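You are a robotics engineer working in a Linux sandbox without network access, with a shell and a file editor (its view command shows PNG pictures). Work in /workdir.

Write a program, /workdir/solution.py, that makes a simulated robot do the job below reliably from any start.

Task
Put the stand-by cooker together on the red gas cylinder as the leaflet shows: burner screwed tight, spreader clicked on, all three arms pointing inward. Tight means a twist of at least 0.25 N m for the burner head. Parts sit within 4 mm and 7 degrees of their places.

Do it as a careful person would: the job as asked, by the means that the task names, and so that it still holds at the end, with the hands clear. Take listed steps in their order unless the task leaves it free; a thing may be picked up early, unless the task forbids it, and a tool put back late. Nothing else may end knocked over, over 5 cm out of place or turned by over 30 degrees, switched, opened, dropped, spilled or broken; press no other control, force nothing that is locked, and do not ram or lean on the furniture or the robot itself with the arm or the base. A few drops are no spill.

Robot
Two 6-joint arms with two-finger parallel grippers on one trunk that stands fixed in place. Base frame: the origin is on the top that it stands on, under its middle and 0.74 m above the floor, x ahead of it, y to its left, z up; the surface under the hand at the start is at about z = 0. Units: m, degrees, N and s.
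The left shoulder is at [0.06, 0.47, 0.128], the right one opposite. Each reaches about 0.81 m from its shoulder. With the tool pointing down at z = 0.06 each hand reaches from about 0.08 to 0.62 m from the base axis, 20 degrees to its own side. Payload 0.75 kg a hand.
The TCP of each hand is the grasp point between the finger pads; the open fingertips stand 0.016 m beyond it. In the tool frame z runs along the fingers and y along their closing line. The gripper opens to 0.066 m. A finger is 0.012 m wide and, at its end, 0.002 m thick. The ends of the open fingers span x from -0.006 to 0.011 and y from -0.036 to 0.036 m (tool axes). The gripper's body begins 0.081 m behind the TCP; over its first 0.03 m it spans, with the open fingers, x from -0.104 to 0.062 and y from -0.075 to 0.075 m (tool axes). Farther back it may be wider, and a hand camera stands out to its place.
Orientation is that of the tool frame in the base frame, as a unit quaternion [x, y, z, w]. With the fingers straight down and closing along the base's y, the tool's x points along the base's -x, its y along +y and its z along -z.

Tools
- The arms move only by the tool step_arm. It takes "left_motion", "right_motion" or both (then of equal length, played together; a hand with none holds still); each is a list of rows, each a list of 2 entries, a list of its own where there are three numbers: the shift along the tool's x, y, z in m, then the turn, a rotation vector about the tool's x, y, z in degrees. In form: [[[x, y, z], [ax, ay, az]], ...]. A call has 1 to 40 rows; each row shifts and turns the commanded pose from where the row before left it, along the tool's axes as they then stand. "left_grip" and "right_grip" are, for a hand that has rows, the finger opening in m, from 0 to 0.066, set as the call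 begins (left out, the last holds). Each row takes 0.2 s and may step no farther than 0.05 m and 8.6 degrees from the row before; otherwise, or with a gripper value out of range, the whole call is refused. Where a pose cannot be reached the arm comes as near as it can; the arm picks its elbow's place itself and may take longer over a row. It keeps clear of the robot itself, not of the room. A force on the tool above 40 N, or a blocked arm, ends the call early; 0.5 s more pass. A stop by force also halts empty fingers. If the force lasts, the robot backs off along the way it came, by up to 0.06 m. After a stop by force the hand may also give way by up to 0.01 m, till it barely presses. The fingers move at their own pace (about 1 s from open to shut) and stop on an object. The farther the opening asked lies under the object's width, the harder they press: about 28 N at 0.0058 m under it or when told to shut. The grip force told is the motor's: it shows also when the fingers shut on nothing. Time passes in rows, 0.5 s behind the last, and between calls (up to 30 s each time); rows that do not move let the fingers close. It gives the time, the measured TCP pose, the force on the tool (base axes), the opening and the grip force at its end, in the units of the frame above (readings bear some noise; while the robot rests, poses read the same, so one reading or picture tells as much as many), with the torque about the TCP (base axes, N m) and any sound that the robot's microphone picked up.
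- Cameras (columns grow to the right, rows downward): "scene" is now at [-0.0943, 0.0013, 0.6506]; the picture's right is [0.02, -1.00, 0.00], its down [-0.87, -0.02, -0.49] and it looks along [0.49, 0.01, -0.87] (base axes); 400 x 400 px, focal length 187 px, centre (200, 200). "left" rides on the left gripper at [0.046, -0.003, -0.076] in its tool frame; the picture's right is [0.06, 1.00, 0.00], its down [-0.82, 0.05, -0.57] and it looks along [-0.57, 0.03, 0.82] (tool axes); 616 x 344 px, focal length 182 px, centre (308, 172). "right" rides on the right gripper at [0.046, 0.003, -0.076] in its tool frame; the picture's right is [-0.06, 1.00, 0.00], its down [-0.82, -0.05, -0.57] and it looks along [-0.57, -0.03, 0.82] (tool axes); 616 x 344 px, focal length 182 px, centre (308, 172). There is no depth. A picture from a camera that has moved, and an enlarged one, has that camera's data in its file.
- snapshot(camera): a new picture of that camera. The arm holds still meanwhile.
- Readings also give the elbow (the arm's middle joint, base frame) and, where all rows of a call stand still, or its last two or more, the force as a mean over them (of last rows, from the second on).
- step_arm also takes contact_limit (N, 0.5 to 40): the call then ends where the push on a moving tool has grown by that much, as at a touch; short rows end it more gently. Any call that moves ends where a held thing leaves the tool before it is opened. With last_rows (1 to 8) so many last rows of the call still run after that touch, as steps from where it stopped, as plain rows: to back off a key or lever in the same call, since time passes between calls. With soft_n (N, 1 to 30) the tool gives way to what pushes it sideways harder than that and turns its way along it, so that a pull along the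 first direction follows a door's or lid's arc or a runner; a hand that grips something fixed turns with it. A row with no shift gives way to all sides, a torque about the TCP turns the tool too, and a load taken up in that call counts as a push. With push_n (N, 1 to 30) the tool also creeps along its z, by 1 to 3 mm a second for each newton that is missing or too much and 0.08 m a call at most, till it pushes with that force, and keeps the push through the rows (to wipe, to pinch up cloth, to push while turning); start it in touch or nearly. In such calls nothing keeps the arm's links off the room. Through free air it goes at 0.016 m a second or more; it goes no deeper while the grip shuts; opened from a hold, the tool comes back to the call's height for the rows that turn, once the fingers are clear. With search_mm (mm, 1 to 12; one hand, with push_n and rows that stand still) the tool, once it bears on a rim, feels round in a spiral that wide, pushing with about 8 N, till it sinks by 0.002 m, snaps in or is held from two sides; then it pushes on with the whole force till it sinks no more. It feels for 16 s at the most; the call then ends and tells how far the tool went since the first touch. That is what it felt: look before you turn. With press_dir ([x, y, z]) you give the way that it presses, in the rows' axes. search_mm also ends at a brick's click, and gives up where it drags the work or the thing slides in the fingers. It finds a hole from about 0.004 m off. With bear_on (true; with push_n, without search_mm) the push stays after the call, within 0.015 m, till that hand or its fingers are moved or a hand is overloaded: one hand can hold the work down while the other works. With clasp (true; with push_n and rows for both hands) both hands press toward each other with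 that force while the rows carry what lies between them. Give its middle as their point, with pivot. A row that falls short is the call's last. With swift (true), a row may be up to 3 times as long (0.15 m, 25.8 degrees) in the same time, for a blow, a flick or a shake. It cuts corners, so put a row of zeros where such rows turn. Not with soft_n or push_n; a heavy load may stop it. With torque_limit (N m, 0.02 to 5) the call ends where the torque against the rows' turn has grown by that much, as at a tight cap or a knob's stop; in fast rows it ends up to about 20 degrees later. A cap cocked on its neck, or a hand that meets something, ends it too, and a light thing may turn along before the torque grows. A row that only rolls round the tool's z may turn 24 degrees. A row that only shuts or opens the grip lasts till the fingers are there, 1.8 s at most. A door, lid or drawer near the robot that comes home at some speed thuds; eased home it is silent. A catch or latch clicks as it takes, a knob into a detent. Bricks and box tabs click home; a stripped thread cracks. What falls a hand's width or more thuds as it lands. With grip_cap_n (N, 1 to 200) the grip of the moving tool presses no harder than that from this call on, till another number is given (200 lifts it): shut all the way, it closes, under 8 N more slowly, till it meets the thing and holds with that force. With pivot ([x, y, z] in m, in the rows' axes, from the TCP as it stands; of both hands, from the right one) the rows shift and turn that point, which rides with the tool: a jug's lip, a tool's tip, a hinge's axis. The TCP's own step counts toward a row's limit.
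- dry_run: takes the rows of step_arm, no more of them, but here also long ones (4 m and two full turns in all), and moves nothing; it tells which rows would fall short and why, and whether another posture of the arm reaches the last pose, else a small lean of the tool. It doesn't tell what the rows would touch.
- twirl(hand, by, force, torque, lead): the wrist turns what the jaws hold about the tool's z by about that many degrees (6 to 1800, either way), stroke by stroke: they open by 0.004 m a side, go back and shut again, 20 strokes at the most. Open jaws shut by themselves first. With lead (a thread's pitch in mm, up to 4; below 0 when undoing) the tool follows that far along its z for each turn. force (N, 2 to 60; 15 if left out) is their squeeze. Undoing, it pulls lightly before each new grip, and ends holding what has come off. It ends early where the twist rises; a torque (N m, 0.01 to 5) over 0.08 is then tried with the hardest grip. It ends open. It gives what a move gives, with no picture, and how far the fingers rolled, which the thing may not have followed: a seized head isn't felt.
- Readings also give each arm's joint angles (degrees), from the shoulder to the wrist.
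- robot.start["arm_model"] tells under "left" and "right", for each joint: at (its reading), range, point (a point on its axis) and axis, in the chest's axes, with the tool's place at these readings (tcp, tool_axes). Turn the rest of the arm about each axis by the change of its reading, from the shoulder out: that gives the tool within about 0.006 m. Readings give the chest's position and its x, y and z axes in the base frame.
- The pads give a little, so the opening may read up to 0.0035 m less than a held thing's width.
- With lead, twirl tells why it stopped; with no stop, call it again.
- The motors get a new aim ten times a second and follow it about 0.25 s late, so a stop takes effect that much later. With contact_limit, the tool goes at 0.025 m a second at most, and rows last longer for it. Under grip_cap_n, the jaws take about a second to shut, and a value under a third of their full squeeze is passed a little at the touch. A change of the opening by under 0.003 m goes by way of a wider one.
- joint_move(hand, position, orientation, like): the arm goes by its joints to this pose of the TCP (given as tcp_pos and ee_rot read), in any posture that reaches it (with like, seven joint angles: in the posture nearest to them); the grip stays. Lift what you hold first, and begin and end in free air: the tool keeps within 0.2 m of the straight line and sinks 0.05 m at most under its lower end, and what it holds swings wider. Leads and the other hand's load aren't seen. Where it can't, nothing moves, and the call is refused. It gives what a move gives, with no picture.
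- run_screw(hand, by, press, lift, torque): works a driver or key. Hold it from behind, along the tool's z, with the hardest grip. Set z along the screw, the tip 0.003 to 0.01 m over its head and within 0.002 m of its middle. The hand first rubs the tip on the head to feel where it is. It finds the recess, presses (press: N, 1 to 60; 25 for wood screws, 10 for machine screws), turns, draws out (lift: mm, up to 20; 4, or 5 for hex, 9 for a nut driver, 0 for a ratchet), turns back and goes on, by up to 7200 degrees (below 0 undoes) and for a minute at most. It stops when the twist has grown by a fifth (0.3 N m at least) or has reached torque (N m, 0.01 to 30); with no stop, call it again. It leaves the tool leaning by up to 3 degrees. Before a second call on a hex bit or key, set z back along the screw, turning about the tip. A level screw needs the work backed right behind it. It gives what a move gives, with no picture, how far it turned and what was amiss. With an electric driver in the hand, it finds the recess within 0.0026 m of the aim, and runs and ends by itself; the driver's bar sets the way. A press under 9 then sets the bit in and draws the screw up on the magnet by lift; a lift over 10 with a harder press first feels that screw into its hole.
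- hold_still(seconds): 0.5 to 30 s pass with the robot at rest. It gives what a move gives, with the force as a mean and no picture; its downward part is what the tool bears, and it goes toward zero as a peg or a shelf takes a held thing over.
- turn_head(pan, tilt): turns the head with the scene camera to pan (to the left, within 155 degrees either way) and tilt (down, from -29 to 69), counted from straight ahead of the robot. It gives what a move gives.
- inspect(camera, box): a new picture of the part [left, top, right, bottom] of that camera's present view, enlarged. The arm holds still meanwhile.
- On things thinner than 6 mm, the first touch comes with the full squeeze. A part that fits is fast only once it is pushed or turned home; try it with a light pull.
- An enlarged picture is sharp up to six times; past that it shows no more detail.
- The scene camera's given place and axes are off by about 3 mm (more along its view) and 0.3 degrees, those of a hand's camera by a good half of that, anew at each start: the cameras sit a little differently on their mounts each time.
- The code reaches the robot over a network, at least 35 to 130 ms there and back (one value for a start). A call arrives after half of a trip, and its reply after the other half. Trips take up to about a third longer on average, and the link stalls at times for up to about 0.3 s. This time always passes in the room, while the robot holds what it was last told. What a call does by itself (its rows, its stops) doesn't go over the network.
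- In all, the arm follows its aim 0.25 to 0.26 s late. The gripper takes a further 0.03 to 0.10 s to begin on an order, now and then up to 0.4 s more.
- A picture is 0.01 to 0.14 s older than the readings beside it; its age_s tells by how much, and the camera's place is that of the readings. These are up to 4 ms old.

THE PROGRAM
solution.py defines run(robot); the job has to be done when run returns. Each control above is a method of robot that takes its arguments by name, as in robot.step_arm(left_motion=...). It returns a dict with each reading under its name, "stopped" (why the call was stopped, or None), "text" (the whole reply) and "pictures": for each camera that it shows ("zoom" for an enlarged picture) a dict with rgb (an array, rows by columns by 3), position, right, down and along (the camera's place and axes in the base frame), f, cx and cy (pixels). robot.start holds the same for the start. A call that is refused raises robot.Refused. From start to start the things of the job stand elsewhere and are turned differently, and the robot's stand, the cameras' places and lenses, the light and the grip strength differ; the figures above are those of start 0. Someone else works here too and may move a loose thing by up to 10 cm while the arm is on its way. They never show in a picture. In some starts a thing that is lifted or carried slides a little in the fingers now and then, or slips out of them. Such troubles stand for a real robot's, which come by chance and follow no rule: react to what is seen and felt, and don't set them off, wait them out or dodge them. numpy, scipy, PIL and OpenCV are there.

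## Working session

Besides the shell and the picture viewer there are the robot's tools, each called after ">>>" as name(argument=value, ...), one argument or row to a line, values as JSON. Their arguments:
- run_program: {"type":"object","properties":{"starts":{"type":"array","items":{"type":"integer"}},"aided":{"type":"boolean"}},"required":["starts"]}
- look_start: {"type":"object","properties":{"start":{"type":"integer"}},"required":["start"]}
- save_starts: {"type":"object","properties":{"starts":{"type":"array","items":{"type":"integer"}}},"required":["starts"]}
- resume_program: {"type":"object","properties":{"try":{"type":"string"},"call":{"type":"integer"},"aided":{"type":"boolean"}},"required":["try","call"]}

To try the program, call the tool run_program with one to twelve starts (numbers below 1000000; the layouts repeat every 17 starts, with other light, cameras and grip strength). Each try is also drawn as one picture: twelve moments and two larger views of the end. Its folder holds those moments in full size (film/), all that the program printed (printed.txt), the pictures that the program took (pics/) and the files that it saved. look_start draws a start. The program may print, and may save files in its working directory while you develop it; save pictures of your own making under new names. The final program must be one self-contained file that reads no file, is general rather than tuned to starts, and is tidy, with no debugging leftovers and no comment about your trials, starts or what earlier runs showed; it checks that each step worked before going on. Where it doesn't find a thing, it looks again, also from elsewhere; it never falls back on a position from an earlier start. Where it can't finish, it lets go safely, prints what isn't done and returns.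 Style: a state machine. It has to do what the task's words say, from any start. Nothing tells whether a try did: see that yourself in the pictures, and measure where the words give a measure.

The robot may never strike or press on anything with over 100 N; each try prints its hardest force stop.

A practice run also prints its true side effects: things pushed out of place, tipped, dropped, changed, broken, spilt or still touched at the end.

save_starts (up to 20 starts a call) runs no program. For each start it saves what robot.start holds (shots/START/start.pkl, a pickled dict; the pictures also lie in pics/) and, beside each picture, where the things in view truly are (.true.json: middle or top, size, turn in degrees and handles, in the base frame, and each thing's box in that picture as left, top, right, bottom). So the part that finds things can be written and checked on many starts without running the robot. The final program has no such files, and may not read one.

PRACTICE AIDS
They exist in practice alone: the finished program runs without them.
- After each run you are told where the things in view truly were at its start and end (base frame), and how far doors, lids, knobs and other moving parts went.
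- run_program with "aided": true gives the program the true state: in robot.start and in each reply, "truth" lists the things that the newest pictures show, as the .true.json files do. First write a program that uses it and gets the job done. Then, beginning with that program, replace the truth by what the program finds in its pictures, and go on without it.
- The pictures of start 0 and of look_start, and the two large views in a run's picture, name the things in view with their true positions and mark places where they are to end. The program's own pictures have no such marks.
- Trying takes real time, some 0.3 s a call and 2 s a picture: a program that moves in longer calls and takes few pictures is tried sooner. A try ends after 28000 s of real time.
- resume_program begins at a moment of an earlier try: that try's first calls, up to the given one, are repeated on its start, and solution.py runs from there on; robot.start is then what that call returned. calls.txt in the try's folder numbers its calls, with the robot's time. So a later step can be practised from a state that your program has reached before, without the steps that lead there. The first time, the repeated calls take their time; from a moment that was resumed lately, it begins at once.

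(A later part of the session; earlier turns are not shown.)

```bash
cd /workdir/dev; cat p50_kin.py p60_hand.py p70_plan.py
```

```text
# ---------------------------------------------------------------------------- arm kinematics

def turns(axis, degrees):
    """Rotation matrices about one axis for an array of angles."""
    c, s = np.cos(np.asarray(degrees) * DEG), np.sin(np.asarray(degrees) * DEG)
    k = 'xyz'.index(axis)
    i, j = (k + 1) % 3, (k + 2) % 3
    R = np.zeros(c.shape + (3, 3))
    R[..., k, k], R[..., i, i], R[..., j, j], R[..., j, i], R[..., i, j] = 1, c, c, s, -s
    return R


def downward(yaw=0.0, lean=0.0):
    """Fingers down, the camera's back toward the heading yaw; a lean swings the fingertips that way."""
    return turn('z', yaw) @ turn('y', 180 - lean)


class Linkage:
    """One arm's six joints (degrees): waist, shoulder, elbow, forearm roll, wrist pitch, wrist roll."""

    def __init__(self, model, chest):
        points = np.array(model['point'])
        self.limits = np.array(model['range'])[[0, 1, 3, 4, 5, 6]]
        self.shoulder = points[1] + chest
        self.side = np.sign(model['axis'][0][2])
        upper = points[3] - points[1]
        self.upper, self.fore = np.linalg.norm(upper), np.linalg.norm(points[5] - points[3])
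        self.tool = np.linalg.norm(model['tcp'] - points[5])
        self.crook = angle(upper, UP) * np.sign(model['at'][1] + 11) - model['at'][1]

    def links(self, q):
        """Elbow, wrist and tool pose for joint angles (or for rows of them)."""
        q = np.moveaxis(np.asarray(q, float), -1, 0)
        waist = turns('z', self.side * q[0])
        elbow = self.shoulder + (waist @ turns('y', q[1] + self.crook))[..., 2] * self.upper
        forearm = waist @ turns('y', q[1] + q[2] - 90)
        wrist = elbow + forearm[..., 0] * self.fore
        T = np.zeros(q[0].shape + (4, 4))
        T[..., :3, :3] = forearm @ turns('x', self.side * q[3]) @ turns('y', q[4]) @ turns('x', self.side * q[5]) @ turns('y', 90)
        T[..., :3, 3], T[..., 3, 3] = wrist + T[..., :3, 2] * self.tool, 1
        return elbow, wrist, T

    def forward(self, q):
        return self.links(q)[2]

    def inverse(self, T):
        """Joint angles (elbow up, wrist bent down) for tool poses; out of reach, the elbow gets under its limit."""
        d = T[..., :3, 3] - T[..., :3, 2] * self.tool - self.shoulder
        out, far = np.hypot(d[..., 0], d[..., 1]), np.linalg.norm(d, axis=-1)
        cos = (far ** 2 - self.upper ** 2 - self.fore ** 2) / (2 * self.upper * self.fore)
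        bend = np.arccos(np.clip(cos, -1, 1))
        waist = np.arctan2(d[..., 1], d[..., 0]) / DEG
        shoulder = (np.arctan2(out, d[..., 2]) - np.arctan2(self.fore * np.sin(bend), self.upper + self.fore * np.cos(bend))) / DEG - self.crook
        elbow = bend / DEG + self.crook
        W = np.swapaxes(turns('z', waist) @ turns('y', shoulder + elbow - 90), -1, -2) @ T[..., :3, :3] @ turns('y', -90)
        return np.stack([self.side * waist, shoulder, elbow - 1000 * np.maximum(cos - 1, 0),
                         self.side * np.arctan2(W[..., 1, 0], -W[..., 2, 0]) / DEG, np.arccos(np.clip(W[..., 0, 0], -1, 1)) / DEG,
                         self.side * np.arctan2(W[..., 0, 1], W[..., 0, 2]) / DEG], -1)


# ---------------------------------------------------------------------------- the hands

class Setback(Exception):
    """A step did not go as it should."""


def zoom_box(pixels, size, margin=6):
    """The part of a picture, of the picture's proportions, that takes in these pixels."""
    low, high = np.clip(pixels.min(0) - margin, 0, size), np.clip(pixels.max(0) + margin, 0, size)
    span = size * np.clip(((high - low) / size).max(), 1 / 6, 1)
    corner = np.clip((low + high - span) / 2, 0, size - span)
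    return [int(round(v)) for v in (*corner, *(corner + span))]


class HeadCamera:
    """The camera on the pole."""

    def __init__(self, robot):
        self.robot, self.body, self.whole = robot, Body(Shape(), np.eye(4)), None

    def face(self, pan, tilt):
        self.robot.turn_head(pan=pan, tilt=tilt)
        self.body.place(np.eye(4))
        picture = self.robot.snapshot(camera='scene')['pictures']['scene']
        self.whole = View(picture, self.body, camera_pose(picture))

    def correct(self, thing):
        """Shifts the camera along its view, with a thing that it has found, till that stands on the table."""
        along = self.whole.camera[:3, 2]
        change = pose(-along * thing.T[2, 3] / along[2])
        self.body.place(change @ self.body.T)
        thing.place(change @ thing.T)

    def view(self, points):
        box = zoom_box(self.whole.project(points), self.whole.size)
        picture = self.robot.inspect(camera='scene', box=box)['pictures']['zoom']
        return View(picture, self.body, camera_pose(picture))


class Hand:
    """One arm with its gripper and camera.  Poses are true ones; joint angles are as they are read."""

    TRIM_DOUBT = np.array([1.5, 1.0, 1.0, 2.5, 2.0, 3.5, 1.0, 1.0, 2.0, 8.0, 8.0, 1.5])
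    PARK = np.array([5.0, -37, 102, 0, 114, 5])
    STUCK = 0.06  # a joint isn't asked to move by fewer degrees
    LAGS = np.array([[-0.1, -1.7, -0.75, -0.25, -0.3, -0.2], [0.2, -0.4, 0.3, 0.25, 0.3, 0.2]])  # aim less reading, going down and up
    LAG_DOUBT = np.array([0.3, 1.0, 0.7, 0.5, 0.5, 0.4])

    def __init__(self, robot, name):
        self.robot, self.name, self.reply = robot, name, robot.start
        self.linkage = Linkage(robot.start['arm_model'][name], robot.start['chest position'])
        self.trim = np.zeros(12)  # joint offsets (degrees), shifts of tool and base (mm)
        self.lags = self.LAGS.copy()
        self.aim, self.adrift, self.parked = self.reading, True, False
        self.picture = robot.start['pictures'][name]
        self.mount = self.read_mount = inv(self.reading) @ camera_pose(self.picture)
        self.body = Body(None, self.pose)

    def value(self, key):
        return self.reply[f'{self.name}_{key}']

    @property
    def reading(self):
        return pose(self.value('tcp_pos'), Rotation.from_quat(self.value('ee_rot')).as_rotvec())

    @property
    def joints(self):
        return self.linkage.inverse(self.reading)

    @property
    def pose(self):
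        return self.pose_at(self.joints)

    @property
    def twist(self):
        """The torque with which the wrist turns what it holds."""
        return -np.dot(self.value('moment'), self.pose[:3, 2])

    def pose_at(self, q, trim=None):
        trim = self.trim if trim is None else trim
        return pose(trim[9:] * MM) @ self.linkage.forward(q + trim[:6]) @ pose(trim[6:9] * MM)

    def joints_for(self, T):
        return self.linkage.inverse(pose(-self.trim[9:] * MM) @ T @ pose(-self.trim[6:9] * MM)) - self.trim[:6]

    def balls_at(self, q, balls):
        """Where the forearm and some balls that ride on the tool are, for rows of joint angles."""
        elbow, wrist, T = self.linkage.links(q + self.trim[:6])
        riders = (balls[:, :3] + self.trim[6:9] * MM) @ np.swapaxes(T[..., :3, :3], -1, -2) + T[..., None, :3, 3]
        forearm = wrist[..., None, :] + np.linspace(0.12, 1, 7)[:, None] * (elbow - wrist)[..., None, :]
        centres = np.concatenate([riders, forearm], -2) + self.trim[9:] * MM
        radii = np.broadcast_to(np.r_[balls[:, 3], np.full(7, 0.036)][:, None], centres.shape[:-1] + (1,))
        return np.concatenate([centres, radii], -1)

    # ---- seeing

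    def view(self, points=None):
        """A new picture, enlarged round the points if some are given."""
        if points is None:
            picture = self.robot.snapshot(camera=self.name)['pictures'][self.name]
        else:
            whole = View(self.picture, self.body, self.mount)
            box = zoom_box(whole.project(points), whole.size)
            picture = self.robot.inspect(camera=self.name, box=box)['pictures']['zoom']
        self.body.shape = make_fingers(self.value('width'))
        return View(picture, self.body, self.mount)

    def calibrate(self, looks, body):
        """Learns how the hand truly stands from (view, joint angles) pairs that show a body and the open fingers.

        Gives the worst miss (mm) that remains."""
        fingers = Body(self.body.shape, np.eye(4), (2, 0.1))
        for view, _ in looks:
            view.carrier, view.mount = Body(None, np.eye(4)), self.read_mount
        fit([(view, fingers) for view, _ in looks], spreads=(3, 2, 1.5, 1, 0.5, 0.3))
        self.mount = inv(fingers.T) @ self.read_mount
        fixes, centre, self.trim = [], apply(body.T, body.shape.middle), 0 * self.trim

        def misses(trim, pairs):
            errors = [self.pose_at(q, trim) @ inv(T) for q, T in pairs]
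            return np.ravel([np.r_[(apply(E, centre) - centre) / MM, rotvec(E) / DEG / 0.3] for E in errors])

        def solve(pairs):
            trim = least_squares(lambda t: np.r_[t / self.TRIM_DOUBT, misses(t, pairs)], self.trim).x
            return np.abs(misses(trim, pairs)).max(), trim

        for view, q in looks:
            view.carrier, view.mount = Body(fingers.shape, self.pose_at(q), (10, 4)), self.mount
            if orient(view, body, [view.carrier]) > 0.45:
                fixes.append((q, view.carrier.T))
                self.trim = solve(fixes)[1]
        miss, trim = solve(fixes) if len(fixes) > 2 else (np.inf, 0 * self.trim)
        if miss > 3 and len(fixes) > 3:
            miss, trim = min(map(solve, itertools.combinations(fixes, 3)), key=lambda result: result[0])
        self.trim = trim
        self.body.T = self.pose
        return miss

    # ---- moving

    def call(self, control, **arguments):
        self.reply = getattr(self.robot, control)(**arguments)
        self.body.T = self.pose
        return self.reply['stopped']

    def play(self, aims, grip=None, **options):
        """Commands these poses, a row each; tells why the arm stopped early, if it did."""
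        rows = []
        for T in aims:
            count = int(max(np.array(gap(self.aim, T)) / (0.048, 8.4))) + 1
            for k in range(count):
                D = inv(self.aim) @ between(self.aim, T, 1 / (count - k))
                rows.append([D[:3, 3].tolist(), (rotvec(D) / DEG).tolist()])
                self.aim = self.aim @ pose(D[:3, 3], rotvec(D))
        if grip is not None:
            options[f'{self.name}_grip'] = grip
        for first in range(0, len(rows), 40):
            stopped = self.call('step_arm', **{f'{self.name}_motion': rows[first:first + 40]}, **options)
            if stopped or 'push_n' in options:
                self.aim, self.adrift = self.reading, True
                return stopped
        return None

    def rest(self, rows=3, **options):
        return self.play([self.aim] * rows, **options)

    def grip(self, width):
        self.rest(1, grip=width)
        return self.value('width')

    def resync(self):
        """Sets the commanded pose outright, as it isn't known exactly after a touch."""
        self.call('joint_move', hand=self.name, position=self.aim[:3, 3].tolist(), like=list(self.value('joint angles')),
                  orientation=Rotation.from_matrix(self.aim[:3, :3]).as_quat().tolist())
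        self.adrift = False

    def load(self, q):
        """By how much each joint's lag is to be scaled: the shoulder's grows with the reach."""
        reach = np.linalg.norm((self.linkage.links(q)[1] - self.linkage.shoulder)[:2])
        return np.array([1, max(reach / 0.4, 0.3), 1, 1, 1, 1])

    def glide(self, route, stride, pause=1, learn=False, **options):
        """Moves evenly along joint waypoints, leading each joint by the lag that its friction causes."""
        before = self.joints
        route = np.array([before, *route])
        fine = np.vstack([before, *(np.linspace(a, b, 21)[1:] for a, b in zip(route, route[1:]))])
        tools = self.linkage.forward(fine)
        turned = Rotation.from_matrix(np.swapaxes(tools[:-1, :3, :3], 1, 2) @ tools[1:, :3, :3]).magnitude() / DEG
        shifted = np.linalg.norm(np.diff(tools[:, :3, 3], axis=0), axis=1)
        effort = np.r_[0, np.cumsum(np.maximum(shifted / stride, turned / 7.0) + 1e-9)]
        count = int(np.ceil(effort[-1])) + 1
        paces = np.cumsum(np.r_[0.5, np.ones(count - 2), 0.5]) * effort[-1] / (count - 1)
        aims, stuck, way = [], before, np.zeros(6)
        for q in np.array([np.interp(paces, effort, column) for column in fine.T]).T:
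            moves = np.abs(q - stuck) > self.STUCK
            way, stuck = np.where(moves, np.sign(q - stuck), way), np.where(moves, q, stuck)
            aims.append(self.linkage.forward(q + self.load(q) * (self.lags.mean(0) + way * (self.lags[1] - self.lags[0]) / 2)))
        self.parked = False
        stopped = self.play(aims + aims[-1:] * pause, **options)
        if learn and not stopped:
            after, goal = self.joints, route[-1]
            for j in np.nonzero(way)[0]:
                side, moved = int(way[j] > 0), abs(after[j] - before[j]) > 0.05
                change = goal[j] - after[j] if moved else way[j] * np.clip(abs(goal[j] - after[j]), 0.12, 0.4)
                self.lags[side, j] += 0.5 * change
            self.lags = np.clip(self.lags, self.LAGS - self.LAG_DOUBT, self.LAGS + self.LAG_DOUBT)
        return stopped

    def follow(self, route, stride=0.035, pause=3, **options):
        stopped = self.glide(route, stride, pause, learn=True, **options)
        if stopped:
            raise Setback(f'the {self.name} hand was stopped: {stopped}')

    def trace(self, poses):
        """Joint waypoints through some poses, as far as the joints' limits allow."""
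        q = np.unwrap(np.vstack([self.joints, self.joints_for(np.array(poses))]), period=360, axis=0)[1:]
        return np.clip(q, *(self.linkage.limits + [3, -3]).T)

    def straight(self, T):
        return self.trace([between(self.pose, T, share) for share in (0.25, 0.5, 0.75, 1)])

    def line(self, T, stride=0.008):
        self.follow(self.straight(T), stride)
        if gap(self.pose, T)[0] > 0.014:
            raise Setback(f'the {self.name} hand is held up')

    def slopes(self, point):
        """How far a degree of each joint moves a point of the tool."""
        q = self.joints
        return (self.pose_at(q + 0.1 * np.eye(6)) - self.pose_at(q))[:, :3] @ np.r_[point, 1] / 0.1

    def centre(self, point, target, within, tries=6):
        """Brings a point of the tool over a target, mostly by the joints that stick the least."""
        for _ in range(tries):
            miss = target - apply(self.pose, point)
            level = abs(miss[2]) < 1.5 * MM
            if level and np.linalg.norm(miss[:2]) < within:
                return
            ease, axes = ([1, 0, 0.1, 0.8, 1.5, 0], 2) if level else ([1, 0.5, 0.1, 0.8, 1.5, 0], 3)
            change = ease * (np.linalg.pinv(self.slopes(point).T[:axes] * ease, 0.02) @ miss[:axes])
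            self.follow([self.joints + change], 0.004, pause=2)

    def dip(self, point, depth):
        """Lowers a point of the tool by the shoulder alone, so that no other joint breaks loose."""
        first = self.linkage.inverse(self.aim)
        last = first.copy()
        last[1] = self.joints[1] - depth / self.slopes(point)[1, 2] + self.lags[1, 1] * self.load(first)[1]
        stopped = self.play(self.linkage.forward(np.vstack([np.linspace(first, last, 6)[1:], last, last])))
        if stopped:
            raise Setback(f'the {self.name} hand was stopped: {stopped}')


# ---------------------------------------------------------------------------- finding a way

class Room:
    """What a hand has to keep clear of: bodies, and a floor that stands for all low things.

    Bare points (the fingers, what they hold) may be given a lower floor than balls."""

    FAR, FLOOR = 0.05, 0.045

    def __init__(self, bodies, floor=FLOOR):
        self.floor = floor
        self.blocks = [(body.world @ T, *sizes) for body in bodies for T, *sizes in body.shape.blocks]

    def clearance(self, balls):
        """The least distance to anything, for each set of balls."""
        flat = balls.reshape(-1, 4)
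        least = np.minimum(flat[:, 2] - np.where(flat[:, 3] > 0, self.FLOOR, self.floor), self.FAR + flat[:, 3])
        x, y = np.ascontiguousarray(flat[:, :2].T)
        for T, half, r, wall in self.blocks:
            reach = np.abs(T[:2, :3]) @ (half + [r, r, 0]) + self.FAR + 0.036
            near = np.nonzero((np.abs(x - T[0, 3]) < reach[0]) & (np.abs(y - T[1, 3]) < reach[1]))[0]
            a, b, c = (np.abs(apply(inv(T), flat[near, :3])) - half).T
            side = np.hypot(np.maximum(a, 0), np.maximum(b, 0)) + np.minimum(np.maximum(a, b), 0) - r
            side = np.maximum(side, -side - wall)
            distance = np.hypot(np.maximum(side, 0), np.maximum(c, 0)) + np.minimum(np.maximum(side, c), 0)
            least[near] = np.minimum(least[near], distance)
        return (least - flat[:, 3]).reshape(balls.shape[:-1]).min(-1)


def strain(q):
    """How ill a posture suits fine work: 0 for a good one, infinite past the joints' limits."""
    shoulder, elbow, roll, pitch, spin = (q[..., j] for j in range(1, 6))
    excess = [(65 - elbow) / 18, (pitch - 112) / 8, (35 - pitch) / 10, (np.abs(roll) - 65) / 25, (np.abs(spin) - 150) / 15]
    allowed = ((elbow > 20) & (elbow < 150) & (shoulder > -75) & (shoulder < 85) & (pitch > 12) & (pitch < 123)
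               & (np.abs(roll) < 125) & (np.abs(spin) < 171))
    return np.where(allowed, (np.maximum(excess, 0) ** 2).sum(0), np.inf)


def crowding(clearance, wanted=0.016):
    """The cost of working so near to other things."""
    return np.where(clearance > 2.5 * MM, (np.maximum(wanted - clearance, 0) / 0.006) ** 2, np.inf)


def find_route(start, goal, clearance, margin=0.02):
    """Joint waypoints from start to goal that keep a margin, or as much of it as the ends allow."""
    weights = np.array([8, 8, 6, 3, 3, 1.5]) * MM  # about how far a degree moves the hand

    def length(a, b):
        return np.linalg.norm((a - b) * weights, axis=-1)

    ends = clearance(np.array([start, goal]))

    def free(a, b):
        q = np.linspace(a, b, int(length(a, b) / 0.015) + 2)
        needed = np.minimum(np.minimum(ends[0] + 0.15 * length(q, start), ends[1] + 0.15 * length(q, goal)) - 3 * MM, margin)
        return (clearance(q) >= needed).all()

    if free(start, goal):
        return [goal]
    dice = np.random.default_rng(0)
    for spread in (0.5, 1.0, 1.5, 2.0):
        shares = np.clip(dice.uniform(-0.3, 1.3, (160, 1)), 0, 1)
        vias = start + shares * (goal - start) + spread * (dice.normal(size=(160, 6)) * [8, 10, 12, 8, 12, 10] - [0, 14, 0, 0, 0, 0])
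        vias = vias[np.isfinite(strain(vias))]
        vias = vias[clearance(vias) > margin]
        firsts = [v for v in vias[np.argsort(length(vias, start))[:40]] if free(start, v)]
        lasts = [v for v in vias[np.argsort(length(vias, goal))[:40]] if free(v, goal)]
        pairs = sorted(itertools.product(firsts, lasts), key=lambda p: length(start, p[0]) + length(*p) + length(p[1], goal))
        for a, b in pairs[:60]:
            if free(a, b):
                return [a, b, goal]
    raise Setback('no free way was found')


def looking(point, distance, yaw, lean):
    """A tool pose whose camera has a point at this distance, in the clear beyond the fingertips."""
    return pose(point) @ downward(yaw, lean) @ shift(0.24 * distance - 0.046, 0, 0.076 - distance)
```

```bash
cd /workdir/dev; cat p80_scene.py
```

```text
# ---------------------------------------------------------------------------- the things of the job

def spun(T, step, span=360):
    return [turn('z', a) @ T for a in range(0, span, step)]


def around(reach, step, rise=0.0):
    """Shifts across the table, and up and down by a rise."""
    return grid((reach, step), (reach, step), (rise, rise or 1))


class Thing(Body):
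    """Something to be found.

    rests are the poses in which it may stand or lie at the origin; sway (degrees) and heave (mm) tell how
    far it may seem to be off them.  It is sought in steps of step; the likeness sure will do if there is
    no better one, and one that is higher by lead ends the search."""

    name, make, rests, sway, heave, step = '', None, [np.eye(4)], (0.3, 0.3, 3), 0, 0.005
    sure, lead = 0.5, 0.0

    def __init__(self, T=np.eye(4), parent=None):
        super().__init__(type(self).make(), T, parent=parent)
        self.known = False

    @property
    def located(self):
        """Whether it is known where this is, or what it sits on; a thing in a hand doesn't count."""
        return getattr(self.chain[-1], 'known', False)

    @property
    def resting(self):
        """The pose to be expected, without the lean and height that a hand's errors lend it."""
        top = apply(self.T, [0, 0, 0.14])
        return shift(*top[:2]) @ turn('z', heading(self.T[:3, 0]))

    @property
    def stances(self):
        """The poses that a close look has to try."""
        return [self.resting]

    def rests_near(self, T):
        """Its rests, with their middles over that of a pose."""
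        middle = self.shape.middle
        return [pose((apply(T, middle) - apply(R, middle)) * [1, 1, 0]) @ R for R in self.rests]


class Leaflet(Thing):
    name, make, sway, sure, step = 'leaflet', make_leaflet, (0.2, 1, 2), 0.5, 0.01
    rests = [turn('z', a) for a in range(-15, 16, 3)]


class Cylinder(Thing):
    name, make, heave, sure = 'cylinder', make_cylinder, 4, 0.54

    @property
    def rests(self):
        return spun(turn('z', heading(self.T[:3, 0]) - 60), 5, 120)


class Socket(Thing):
    name, make, sure = 'socket', make_socket, 0.56


class Holder(Thing):
    name, make, rests, sure = 'arm holder', make_holder, spun(np.eye(4), 8), 0.58


class Part(Thing):
    """Something to be mounted.

    grasps are (cost, tool pose) pairs, which may be turned by any of spins; the fingers come opened to
    opening, read within widths when they hold, and let go by opening to parting.
    entry, release and seat are the heights of its foot over the cylinder's bottom where it meets what
    takes it, where it is let go and where it ends; play (mm, degrees) is how loosely it sits there."""

    spins, lifts, step, lead = spun(np.eye(4), 10), (0.06,), 0.004, 0.1
    grasps, opening, widths, parting = [], 0.066, (0, 0), 0.066
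    entry, release, seat, play = 0, 0, 0, (0.3, 0.5)
    tall = 0.0  # how much farther than usual it reaches up between the fingers
    slide = 0.012  # how far it can slide in the fingers
    aside = 0.0  # how far it has to be held aside for the cylinder to be seen
    strayed = False  # whether it has been lost from a hand or from its place

    @property
    def stances(self):
        return [self.T, *self.rests_near(self.T)]

    @property
    def poised(self):
        """Its pose; if it sits loosely on something, the upright one in the middle of its play."""
        if self.parent is None:
            return self.T
        return self.parent.world @ pose(self.T[:3, 3]) @ turn('z', heading(self.T[:3, 0]))

    def backed(self, tools, share=1.0):
        """Tool poses drawn back along the fingers till these are clear of the part, or by a share of that."""
        tools, way = tools.copy(), tools[..., :3, 2]
        tools[..., :3, 3] -= share * way * (0.05 + self.tall * way[..., 2:] ** 4)
        return tools


class Shield(Part):
    name, make, sway, sure = 'wind shield', make_shield, (1, 1, 0), 0.48
    grasps = [((lean / 20) ** 2, shift(-0.055, 0, 0.028) @ downward(90, lean) @ shift(z=-0.008)) for lean in range(-30, 31, 10)]
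    opening, widths, parting, aside = 0.026, (0.0008, 0.006), 0.018, 0.09
    entry, release, seat, play = 0.178, 0.160, 0.158, ((1, 1, 0.3), 0.5)


class Head(Part):
    name, make, sway, sure = 'burner head', make_head, (5, 5, 0), 0.47
    rests = [shift(z=0.002)] + spun(shift(z=0.026) @ turn('y', 73) @ shift(z=-0.039), 12)
    widths, pitch = (0.046, 0.054), 0.0015
    entry, release, seat, play = 0.178, 0.167, 0.160, ((0.3, 0.3, 1.5), 0.5)

    @staticmethod
    def grasp(lean):
        return shift(z=0.047) @ downward(0, lean) @ shift(z=-0.005)

    @property
    def grasps(self):
        return [(((lean - 15) / 25) ** 2, self.grasp(lean)) for lean in range(-60, 61, 10)]


class Spreader(Part):
    name, make, rests, sway, sure, step = 'flame spreader', make_spreader, [shift(z=0.004)], (8, 8, 0), 0.55, 0.003
    grasps = [((lean / 20) ** 2, shift(z=0.009) @ downward(0, lean) @ shift(-0.002, 0, -0.01 - abs(lean) * 0.08 * MM))
              for lean in range(-30, 31, 10)]
    opening, widths, parting = 0.062, (0.037, 0.046), 0.056
    entry, release, seat = 0.2235, 0.2165, 0.2165


class Arm(Part):
    name, make, sway, sure = 'pot support arm', make_arm, (1.5, 1.5, 3), 0.55
    rests = [T for side in (-90, 90) for T in spun(shift(z=0.004) @ turn('x', side) @ shift(z=-0.07), 8)]
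    spins, lifts, tall, slide = [np.eye(4)], (0.012, 0.03, 0.06), 0.028, 0.045
    # By its flat sides; by its edges, clear of its bar; by the fingertips if it lies.  The camera keeps its foot in sight.
    grasps = [((height - 60) / 12 + (lean / 45) ** 2, shift(z=height * MM) @ downward(0, lean))
              for height in (60, 66, 72) for lean in (0, 10, 20, 30, 40)]
    grasps += [(1 + (lean / 45) ** 2, shift(z=height * MM) @ downward(yaw, lean) @ shift(7 * MM)) for yaw in (-90, 90)
               for height, lean in ((71, 35), (70, 42), (76, 42), (70, 50), (77, 50), (70, 57))]
    grasps += [(4, shift(z=0.054) @ downward(yaw, lean) @ shift(z=-0.013)) for yaw in (-90, 90) for lean in (58, 64, 70)]
    opening, widths, parting = 0.021, (0.005, 0.0115), 0.017
    entry, release, seat, play = 0.158, 0.135, 0.128, (0.4, 1)


SOCKETS = [turn('z', 120 * k) @ shift(0.075) @ turn('z', 180) for k in range(3)]
SLOTS = [shift(0, y, 0.015) @ turn('y', 1) for y in (-0.055, 0, 0.055)]


class Turned(Setback):
    """A part lies otherwise than it seemed from afar."""


class Lost(Setback):
    """A thing is not where it was."""

    def __init__(self, thing):
        super().__init__(f'the {thing.name} is not where it was')
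        self.thing = thing


class Scene:
    """Where the things are, and the looks that tell."""

    TILES = [np.array(list(itertools.product((0.03, 0.62), ys, (0, 0.05)))) for ys in ((0.04, 0.5), (-0.33, 0.14))]

    def __init__(self):
        self.stand = Body(make_stand(), np.eye(4))
        self.leaflet, self.cylinder, self.holder = Leaflet(), Cylinder(), Holder()
        self.shield, self.head, self.spreader = Shield(), Head(), Spreader()
        self.arms = [Arm(parent=self.holder).expect(T, Arm.play) for T in SLOTS]
        self.sockets = [Socket(T, self.cylinder) for T in SOCKETS]
        self.parts = [self.shield, self.head, self.spreader, *self.arms]
        self.things = [self.leaflet, self.cylinder, self.holder, *self.parts, *self.sockets]
        self.mounted = []

    def arm_at(self, base, T):
        return next((arm for arm in self.arms if arm.parent is base and np.linalg.norm((arm.T - T)[:2, 3]) < 0.02), None)

    def socket_at(self, place):
        return min(self.sockets, key=lambda socket: gap(socket.T, place))

    def lose(self, thing):
        """Notes that it is no longer known where a thing is."""
        thing.place(thing.world, None)
        thing.known, thing.strayed = False, True
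        self.mounted = [part for part in self.mounted if part is not thing]

    def family(self, thing):
        """A thing and what sits on it."""
        return [other for other in self.things if thing in other.chain]

    def others(self, thing=None):
        """The known things that are neither this one, nor on it, nor in a hand."""
        return [other for other in self.things if thing not in other.chain and other.located]

    def room(self, without=None, floor=Room.FLOOR):
        return Room([self.stand, *self.others(without)], floor)

    def cast(self, view, without=()):
        """The bodies that may hide something in a view."""
        return [view.carrier, *(thing for thing in self.others() + self.held if thing not in without)]

    def whole(self, thing, members=None):
        """The shape of a thing together with what sits on it, or of some of these, in the thing's frame."""
        shape = Shape(thing.shape.hue)
        for member in members or self.family(thing):
            shape.add(member.shape, inv(thing.world) @ member.world)
        return shape

    def spot(self, thing, camera, views):
        """Seeks a thing where it last was, then all over the table in some views; tells whether it is found."""
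        shape, others, room = self.whole(thing), [camera.body, *self.others(thing)], self.room(thing, floor=-1)
        doubt, found = ((4, 4, thing.heave), thing.sway), []

        def free(places):
            return room.clearance((np.pad(places[:, :2], ((0, 0), (0, 2))) + [0, 0, 0.015, 0])[:, None]) > 0.012

        def matches(view, poses, shifts, step):
            results = sweep(view, shape, poses, shifts, step, doubt, others)
            return [(likeness, guess) for likeness, guess in results if free(apply(guess.T, [shape.middle]))[0]]

        def guesses():
            if thing.known:
                yield thing.world
            places = grid((0.34, thing.step), (0.45, thing.step), (0, 1)) + [0.35, 0.08, 0]
            for view in views:
                results = matches(view, thing.rests, places[free(places)], thing.step)
                middles = np.array([apply(guess.T, shape.middle) for _, guess in results])
                for k in leaders([likeness - 0.55 * thing.sure for likeness, _ in results] or [0], middles, 0.02, 2):
                    yield results[k][1].T

        for T in guesses():
            view = camera.view(margin(apply(T, shape.corners), 0.015))
            found += matches(view, thing.rests_near(T), around(0.02, thing.step / 2), thing.step / 2)
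            if best(found)[0] > thing.sure + thing.lead:
                break
        likeness, guess = best(found)
        if likeness > thing.sure:
            thing.place(guess.T, None)
            thing.known = True
        return likeness > thing.sure

    def recall(self, part, camera):
        """Seeks a strayed part in the holder and on the cylinder; tells whether it is found."""
        berths = [(self.cylinder, np.eye(4))]
        if part in self.arms:
            berths = [(self.holder, T @ shift(z=-part.seat)) for T in SLOTS] + [(self.cylinder, T) for T in SOCKETS]
        for base, place in berths:
            if base.known and not self.arm_at(base, place):
                part.place(base.world @ place @ shift(z=part.seat), base)
                view = camera.view(margin(apply(part.world, part.shape.corners), 0.02))
                if self.fathom(view, part, place) > part.sure:
                    return True
        self.lose(part)
        return False

    def sight(self, hand, thing, reach=0.02):
        """Finds a thing again with a hand's camera, near where it was."""
        view = hand.view(margin(apply(thing.world, thing.shape.corners), reach))
        likeness, guess = best(sweep(view, self.whole(thing), thing.stances, around(reach, 0.002, 0.004), 0.002,
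                                     (3, thing.sway), self.cast(view, self.family(thing)), 3))
        if likeness < 0.45:
            raise Lost(thing)
        thing.place(guess.T)
        if thing is self.cylinder:
            self.swivel(view)

    def swivel(self, view):
        """Finds out from its sockets whether the cylinder has been turned."""
        cylinder, riders = self.cylinder, self.sockets + [arm for arm in self.arms if arm.parent is self.cylinder]
        shape, others = self.whole(cylinder, riders), self.cast(view, riders)
        poses = [cylinder.T @ turn('z', a) for a in range(-24, 25)]
        likeness, guess = best(sweep(view, shape, poses, around(MM, MM), 1.5 * MM, (0.7, (0.1, 0.1, 1)), others, 3))
        if likeness > max(Socket.sure, view.match(Body(shape, cylinder.T), others) + 0.15):
            cylinder.place(guess.T)

    @property
    def held(self):
        return [thing for thing in self.things if thing.parent not in (None, *self.things)]

    def refine(self, views, doubts, spreads=(1.2, 0.8, 0.5, 0.3)):
        """Fits things, with what sits on them, to views from one place; gives each one's best match."""
        members = [member for thing in doubts for member in self.family(thing)]
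        others = self.cast(views[0])
        for thing, doubt in doubts.items():
            thing.expect(thing.T, doubt)
        fit([(view, member) for view in views for member in members], others, spreads, trust=0.15)
        for thing in doubts:
            thing.expect(thing.T)
        return {member: max(view.match(member, others) for view in views) for member in members}

    def seek(self, view, thing, frame, poses, shifts, doubt, wary=0.0):
        """Finds a thing that may have shifted; a frame on it is tried at some poses and shifts.  Gives its likeness.

        A new pose has to fit better than the old one; the more wary, the better for each mm and degree."""
        shape, others = Shape(thing.shape.hue).add(thing.shape, inv(frame)), self.cast(view, self.family(thing))
        stayed = Body(shape, thing.world @ frame, doubt)
        fit([(view, stayed)], others, (1, 0.7, 0.5, 0.3), trust=0.15)
        options = [(view.likeness(stayed, others), stayed), *sweep(view, shape, poses, shifts, MM, doubt, others, 4)]
        odds = [likeness - 0.08 * (body is not stayed) - wary * np.dot(gap(stayed.T, body.T), (1 / MM, 1)) for likeness, body in options]
        likeness, found = options[np.argmax(odds)]
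        thing.place(found.T @ inv(frame))
        return likeness

    def gauge(self, view, part, grasp):
        """Finds how a part sits in the fingers, where it may have slid or swung."""
        tool = part.world @ grasp
        across = unit(np.cross(tool[:3, 1], UP))
        down = np.cross(tool[:3, 1], across)
        shifts = (grid((0.008, MM), (part.slide / 2 + 0.004, MM)) + [0, part.slide / 2 - 0.004]) @ [across, down]
        poses = [tool @ turn('y', a) for a in range(-24, 25, 2)]
        return self.seek(view, part, grasp, poses, shifts, ((1.5, 0.4, 1.5), (0.7, 2, 0.7)), wary=0.004)

    def fathom(self, view, part, place):
        """Finds how deep a part sits in its place."""
        depth = (part.entry - part.seat) / 2
        middle = part.parent.world @ place @ shift(z=part.seat + depth)
        return self.seek(view, part, np.eye(4), [middle], grid((0.002, MM), (0.002, MM), (depth + 0.002, MM)), (1, 1))

    def hoisted(self, view, height):
        """Whether the holder has come up with an arm that was raised by some height."""
        holder, start = self.holder, self.holder.T
        shifts = grid((0.004, MM), (0.004, MM), (height / 2, MM))
        likeness = self.seek(view, holder, np.eye(4), [shift(z=height / 2) @ start], shifts, (1.5, 1.5))
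        rise = holder.T[2, 3] - start[2, 3]
        holder.place(start)
        return likeness > 0.5 and rise > 6 * MM

    def sheathed(self, view, arm):
        """Whether an arm's foot is hidden, as it is inside a socket."""
        eye = apply(inv(arm.world), view.camera[:3, 3])
        pixels = view.project(apply(arm.world, unit(eye * [1, 1, 0]) * 3 * MM + np.outer([2, 3, 4, 5], UP) * MM))
        return not view.holds(pixels).all() or sample(view.tint(GREY_HUE), pixels).mean() < 0.5

    def seated(self, part, loose):
        """Whether a part on the cylinder sits as it should, or, if it may be loose, as it should when just let go."""
        place = self.socket_at(part.T).T if part in self.arms else np.eye(4)
        off = inv(place) @ part.T
        highest = (part.release if loose and part is self.head else part.seat) + 4.5 * MM
        return np.linalg.norm(off[:2, 3]) < 3 * MM and off[2, 3] < highest and angle(off[:3, 2], UP) < 6

    def mount(self, part):
        place = self.socket_at(part.T).T if part in self.arms else np.eye(4)
        part.expect(place @ shift(z=part.T[2, 3] if part is self.head else part.seat), part.play)
        if part not in self.mounted:
            self.mounted.append(part)


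def margin(points, width):
    """Points that take in some others with a margin."""
    return np.vstack([points[::5] + width * way for way in (*np.eye(3), *-np.eye(3))])


def best(results):
    return max(results, key=lambda result: result[0], default=(0.0, None))
```

```bash
cd /workdir/dev; cat p90_moves.py
```

```text
# ---------------------------------------------------------------------------- choosing grasps and postures

Move = namedtuple('Move', 'hand part spin grasp place')
HOVER = 0.025  # how far over its place a carried part halts


class Planner:
    """Chooses the hand, grasp and posture for each step."""

    def __init__(self, scene, hands):
        self.scene, self.hands = scene, hands
        self.shunned = []  # (hand, joint angles) where something went wrong

    def cost(self, hand, tools, weights, room, width):
        """The cost of passing through some tool poses, for many choices of each."""
        q = hand.joints_for(np.stack(tools, -3))
        cost = (strain(q) * weights).sum(-1)
        fine = np.isfinite(cost)
        if fine.any():
            cost[fine] += crowding(room.clearance(hand.balls_at(q[fine], hand_balls(width))).min(-1))
        for other, bad in self.shunned:
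            cost += (other is hand) * 2 * np.exp(-(((q[..., 0, :] - bad) / 15) ** 2).sum(-1))
        return cost

    def taking(self, hand, part, tools, room):
        stops = [tools, part.backed(tools, 0.5), part.backed(tools), shift(z=part.lifts[-1]) @ tools]
        return self.cost(hand, stops, [0.5, 0.1, 0.1, 0.2], room, part.opening)

    def placing(self, hand, part, tools, room):
        """tools are the poses that would hold the part at the height of the cylinder's bottom."""
        entry, low, over = (shift(z=z) @ tools for z in (part.entry, part.release - MM, part.entry + HOVER))
        return self.cost(hand, [entry, low, over, part.backed(low)], [0.8, 0.2, 0.1, 0.1], room, part.parting)

    def places(self, part):
        """Where on the cylinder a part may go."""
        if not isinstance(part, Arm):
            return np.array(part.spins)
        return np.array([T for T in SOCKETS if not self.scene.arm_at(self.scene.cylinder, T)])

    def move(self, part):
        """The best way to mount a round part."""
        room, options = self.scene.room(part, floor=-0.01), []
        costs, grasps = (np.array(column) for column in zip(*part.grasps))
        spins = np.array(part.spins)
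        for hand in self.hands:
            take = self.taking(hand, part, part.world @ spins @ grasps[:, None], room)
            put = self.placing(hand, part, self.scene.cylinder.resting @ spins @ grasps[:, None], room)
            options += [(costs[k] + take[k].min() + put[k].min(), Move(hand, part, spins[take[k].argmin()], grasps[k], spins[put[k].argmin()]))
                        for k in range(len(grasps))]
        return cheapest(options, f'no hand can take the {part.name} to its place')

    def onward(self, move):
        """The best place for a part as it now sits in the hand."""
        places = self.places(move.part)
        costs = self.placing(move.hand, move.part, self.scene.cylinder.resting @ places @ inv(move.part.T), self.scene.room())
        if isinstance(move.part, Arm):
            costs += 1000 * np.array([gap(T, move.place)[0] for T in places])
        return move._replace(place=cheapest(zip(costs, places), f'the {move.part.name} cannot be brought to its place'))

    def lookout(self, move):
        """A posture near its place from which the held part leaves the cylinder in sight."""
        hand, part = move[:2]
        C, over = self.scene.cylinder.resting, shift(z=part.entry + HOVER) @ inv(part.T)
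        last = hand.joints_for(C @ move.place @ over)
        if not part.aside:
            return last
        tools = C @ np.array(part.spins) @ shift(part.aside) @ over
        q = hand.joints_for(tools)
        costs = self.cost(hand, [tools], [0.3], self.scene.room(), part.parting) + np.abs(q - last) @ [3, 3, 3, 1, 1, 0.3] / 50
        return cheapest(zip(costs, q), 'the cylinder cannot be seen past the part')

    def laying(self, hand, part):
        """The tool pose that lays a held part on the free table before the robot, as flat as may be."""
        points = np.vstack([apply(part.T, part.shape.skin), [(0, 0, 0.02)]])
        tools, costs = [], []
        for yaw, lean in itertools.product(range(0, 360, 30), range(-60, 61, 10)):
            R = downward(yaw, lean)
            R[:3, 3] = -apply(R @ part.T, part.shape.middle) * [1, 1, 0] + (2 * MM - apply(R, points)[:, 2].min()) * UP
            for place in grid((0.08, 0.04), (0.2, 0.04), (0, 1)) + [0.2, 0.05, 0]:
                tools.append(pose(place) @ R)
                costs.append(apply(R @ part.T, part.shape.middle)[2] / 0.003)
        tools, room = np.array(tools), self.scene.room(floor=-0.02)
        costs += self.cost(hand, [tools, shift(z=0.06) @ tools], [0.5, 0.1], room, part.opening)
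        middles = (tools @ part.T @ np.r_[part.shape.middle, 1]) * [1, 1, 0, 0] + [0, 0, 0.01, 0]
        costs += crowding(self.scene.room(floor=-1).clearance(middles[:, None]) - 0.04, 0.01)
        return cheapest(zip(costs, tools), f'there is no room to lay the {part.name} down')

    def arm_move(self):
        """The first move of the cheapest way to fill the sockets; an arm may change hands by way of a socket."""
        scene, sample = self.scene, self.scene.arms[0]
        C = scene.cylinder.resting
        arms = [scene.arm_at(scene.cylinder, T) for T in SOCKETS]
        arms += [arm for arm in scene.arms if arm.located and arm not in arms]
        spots = [C @ T @ shift(z=sample.seat) for T in SOCKETS] + [arm.world for arm in arms[3:]]
        fixed = [scene.stand] + [thing for thing in scene.others() if thing not in scene.arms]
        costs, grasps = (np.array(column) for column in zip(*sample.grasps))
        queue, order = [(0.0, 0, frozenset(k for k, arm in enumerate(arms) if arm), None)], itertools.count(1)
        held = {k for k, arm in enumerate(arms) if arm and arm.parent is scene.holder}
        ends = {k for k in held if abs(arms[k].T[1, 3]) > 0.02}  # the holder, with no other arm in it, tends to cling to these
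        reached = {}
        while queue and frozenset(range(3)) not in reached:
            so_far, _, taken, first = heapq.heappop(queue)
            if taken in reached:
                continue
            reached[taken] = (so_far - 1000 * sum(k < 3 for k in taken), first)
            for source, hand in itertools.product(taken, self.hands):
                room = Room(fixed + [Body(sample.shape, spots[k]) for k in taken - {source}], -0.003)
                take = costs + self.taking(hand, sample, spots[source] @ grasps, room)
                if taken & ends == taken & held == {source}:
                    take += 6
                for goal in set(range(3)) - taken if np.isfinite(take).any() else ():
                    total = 4 + take + self.placing(hand, sample, C @ SOCKETS[goal] @ grasps, room)
                    move = first or Move(hand, arms[source], np.eye(4), grasps[total.argmin()], SOCKETS[goal])
                    if np.isfinite(total.min()):
                        heapq.heappush(queue, (so_far + total.min(), next(order), taken - {source} | {goal}, move))
        move = cheapest(reached.values(), '')
        if move is None:
            raise Setback('no hand can take an arm to a free socket')
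        return move

    def stroke(self):
        """The best way to turn the mounted head: a hand, a grasp, and the headings at which a stroke begins and ends."""
        head, options = self.scene.head, []
        axis, headings = pose(self.scene.cylinder.resting[:3, 3] + head.seat * UP), np.arange(540, -540, -10)
        spins = np.array([turn('z', a) for a in headings])
        for hand, lean in itertools.product(self.hands, (0, 8, 16, 24, 32)):
            grasp = head.grasp(lean)
            tools = axis @ spins @ grasp
            costs = 0.3 * self.cost(hand, [tools, shift(z=0.03) @ tools], [1, 0.01], self.scene.room(head), head.opening)
            q = hand.joints_for(tools)
            for first, count in itertools.product(range(36), range(6, 33, 2)):
                run = slice(first, first + count + 1)
                if np.abs(np.diff(q[run], axis=0)).max() < 25:
                    options.append((costs[run].mean() + lean / 8 + 25 / count, (hand, grasp, headings[run][0], headings[run][-1])))
        return cheapest(options, 'no hand can turn the burner head')

    def views(self, hand, thing, point, distance):
        """Postures from which a hand's camera has a point in sight: (cost, joint angles, direction), the best first."""
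        tools = np.array([looking(point, distance, yaw, lean) for yaw in range(0, 360, 15) for lean in (0, 15, 30, 45)])
        q, eyes = hand.joints_for(tools), (tools @ hand.mount)[:, :3, 3]
        sights = point + np.linspace(0.3, 0.9, 8)[:, None] * (eyes - point)[:, None]
        clear = np.minimum(self.scene.room().clearance(hand.balls_at(q, hand_balls(0.066))) - 0.035,
                           self.scene.room(thing).clearance(np.pad(sights, ((0, 0), (0, 0), (0, 1)))) - 0.01)
        costs = np.where(clear > 0, strain(q), np.inf)
        return [(costs[k], q[k], unit(eyes[k] - point)) for k in np.argsort(costs) if costs[k] < 5]


def cheapest(options, complaint):
    cost, choice = min(options, key=lambda option: option[0], default=(np.inf, None))
    if not np.isfinite(cost):
        raise Setback(complaint)
    return choice
```

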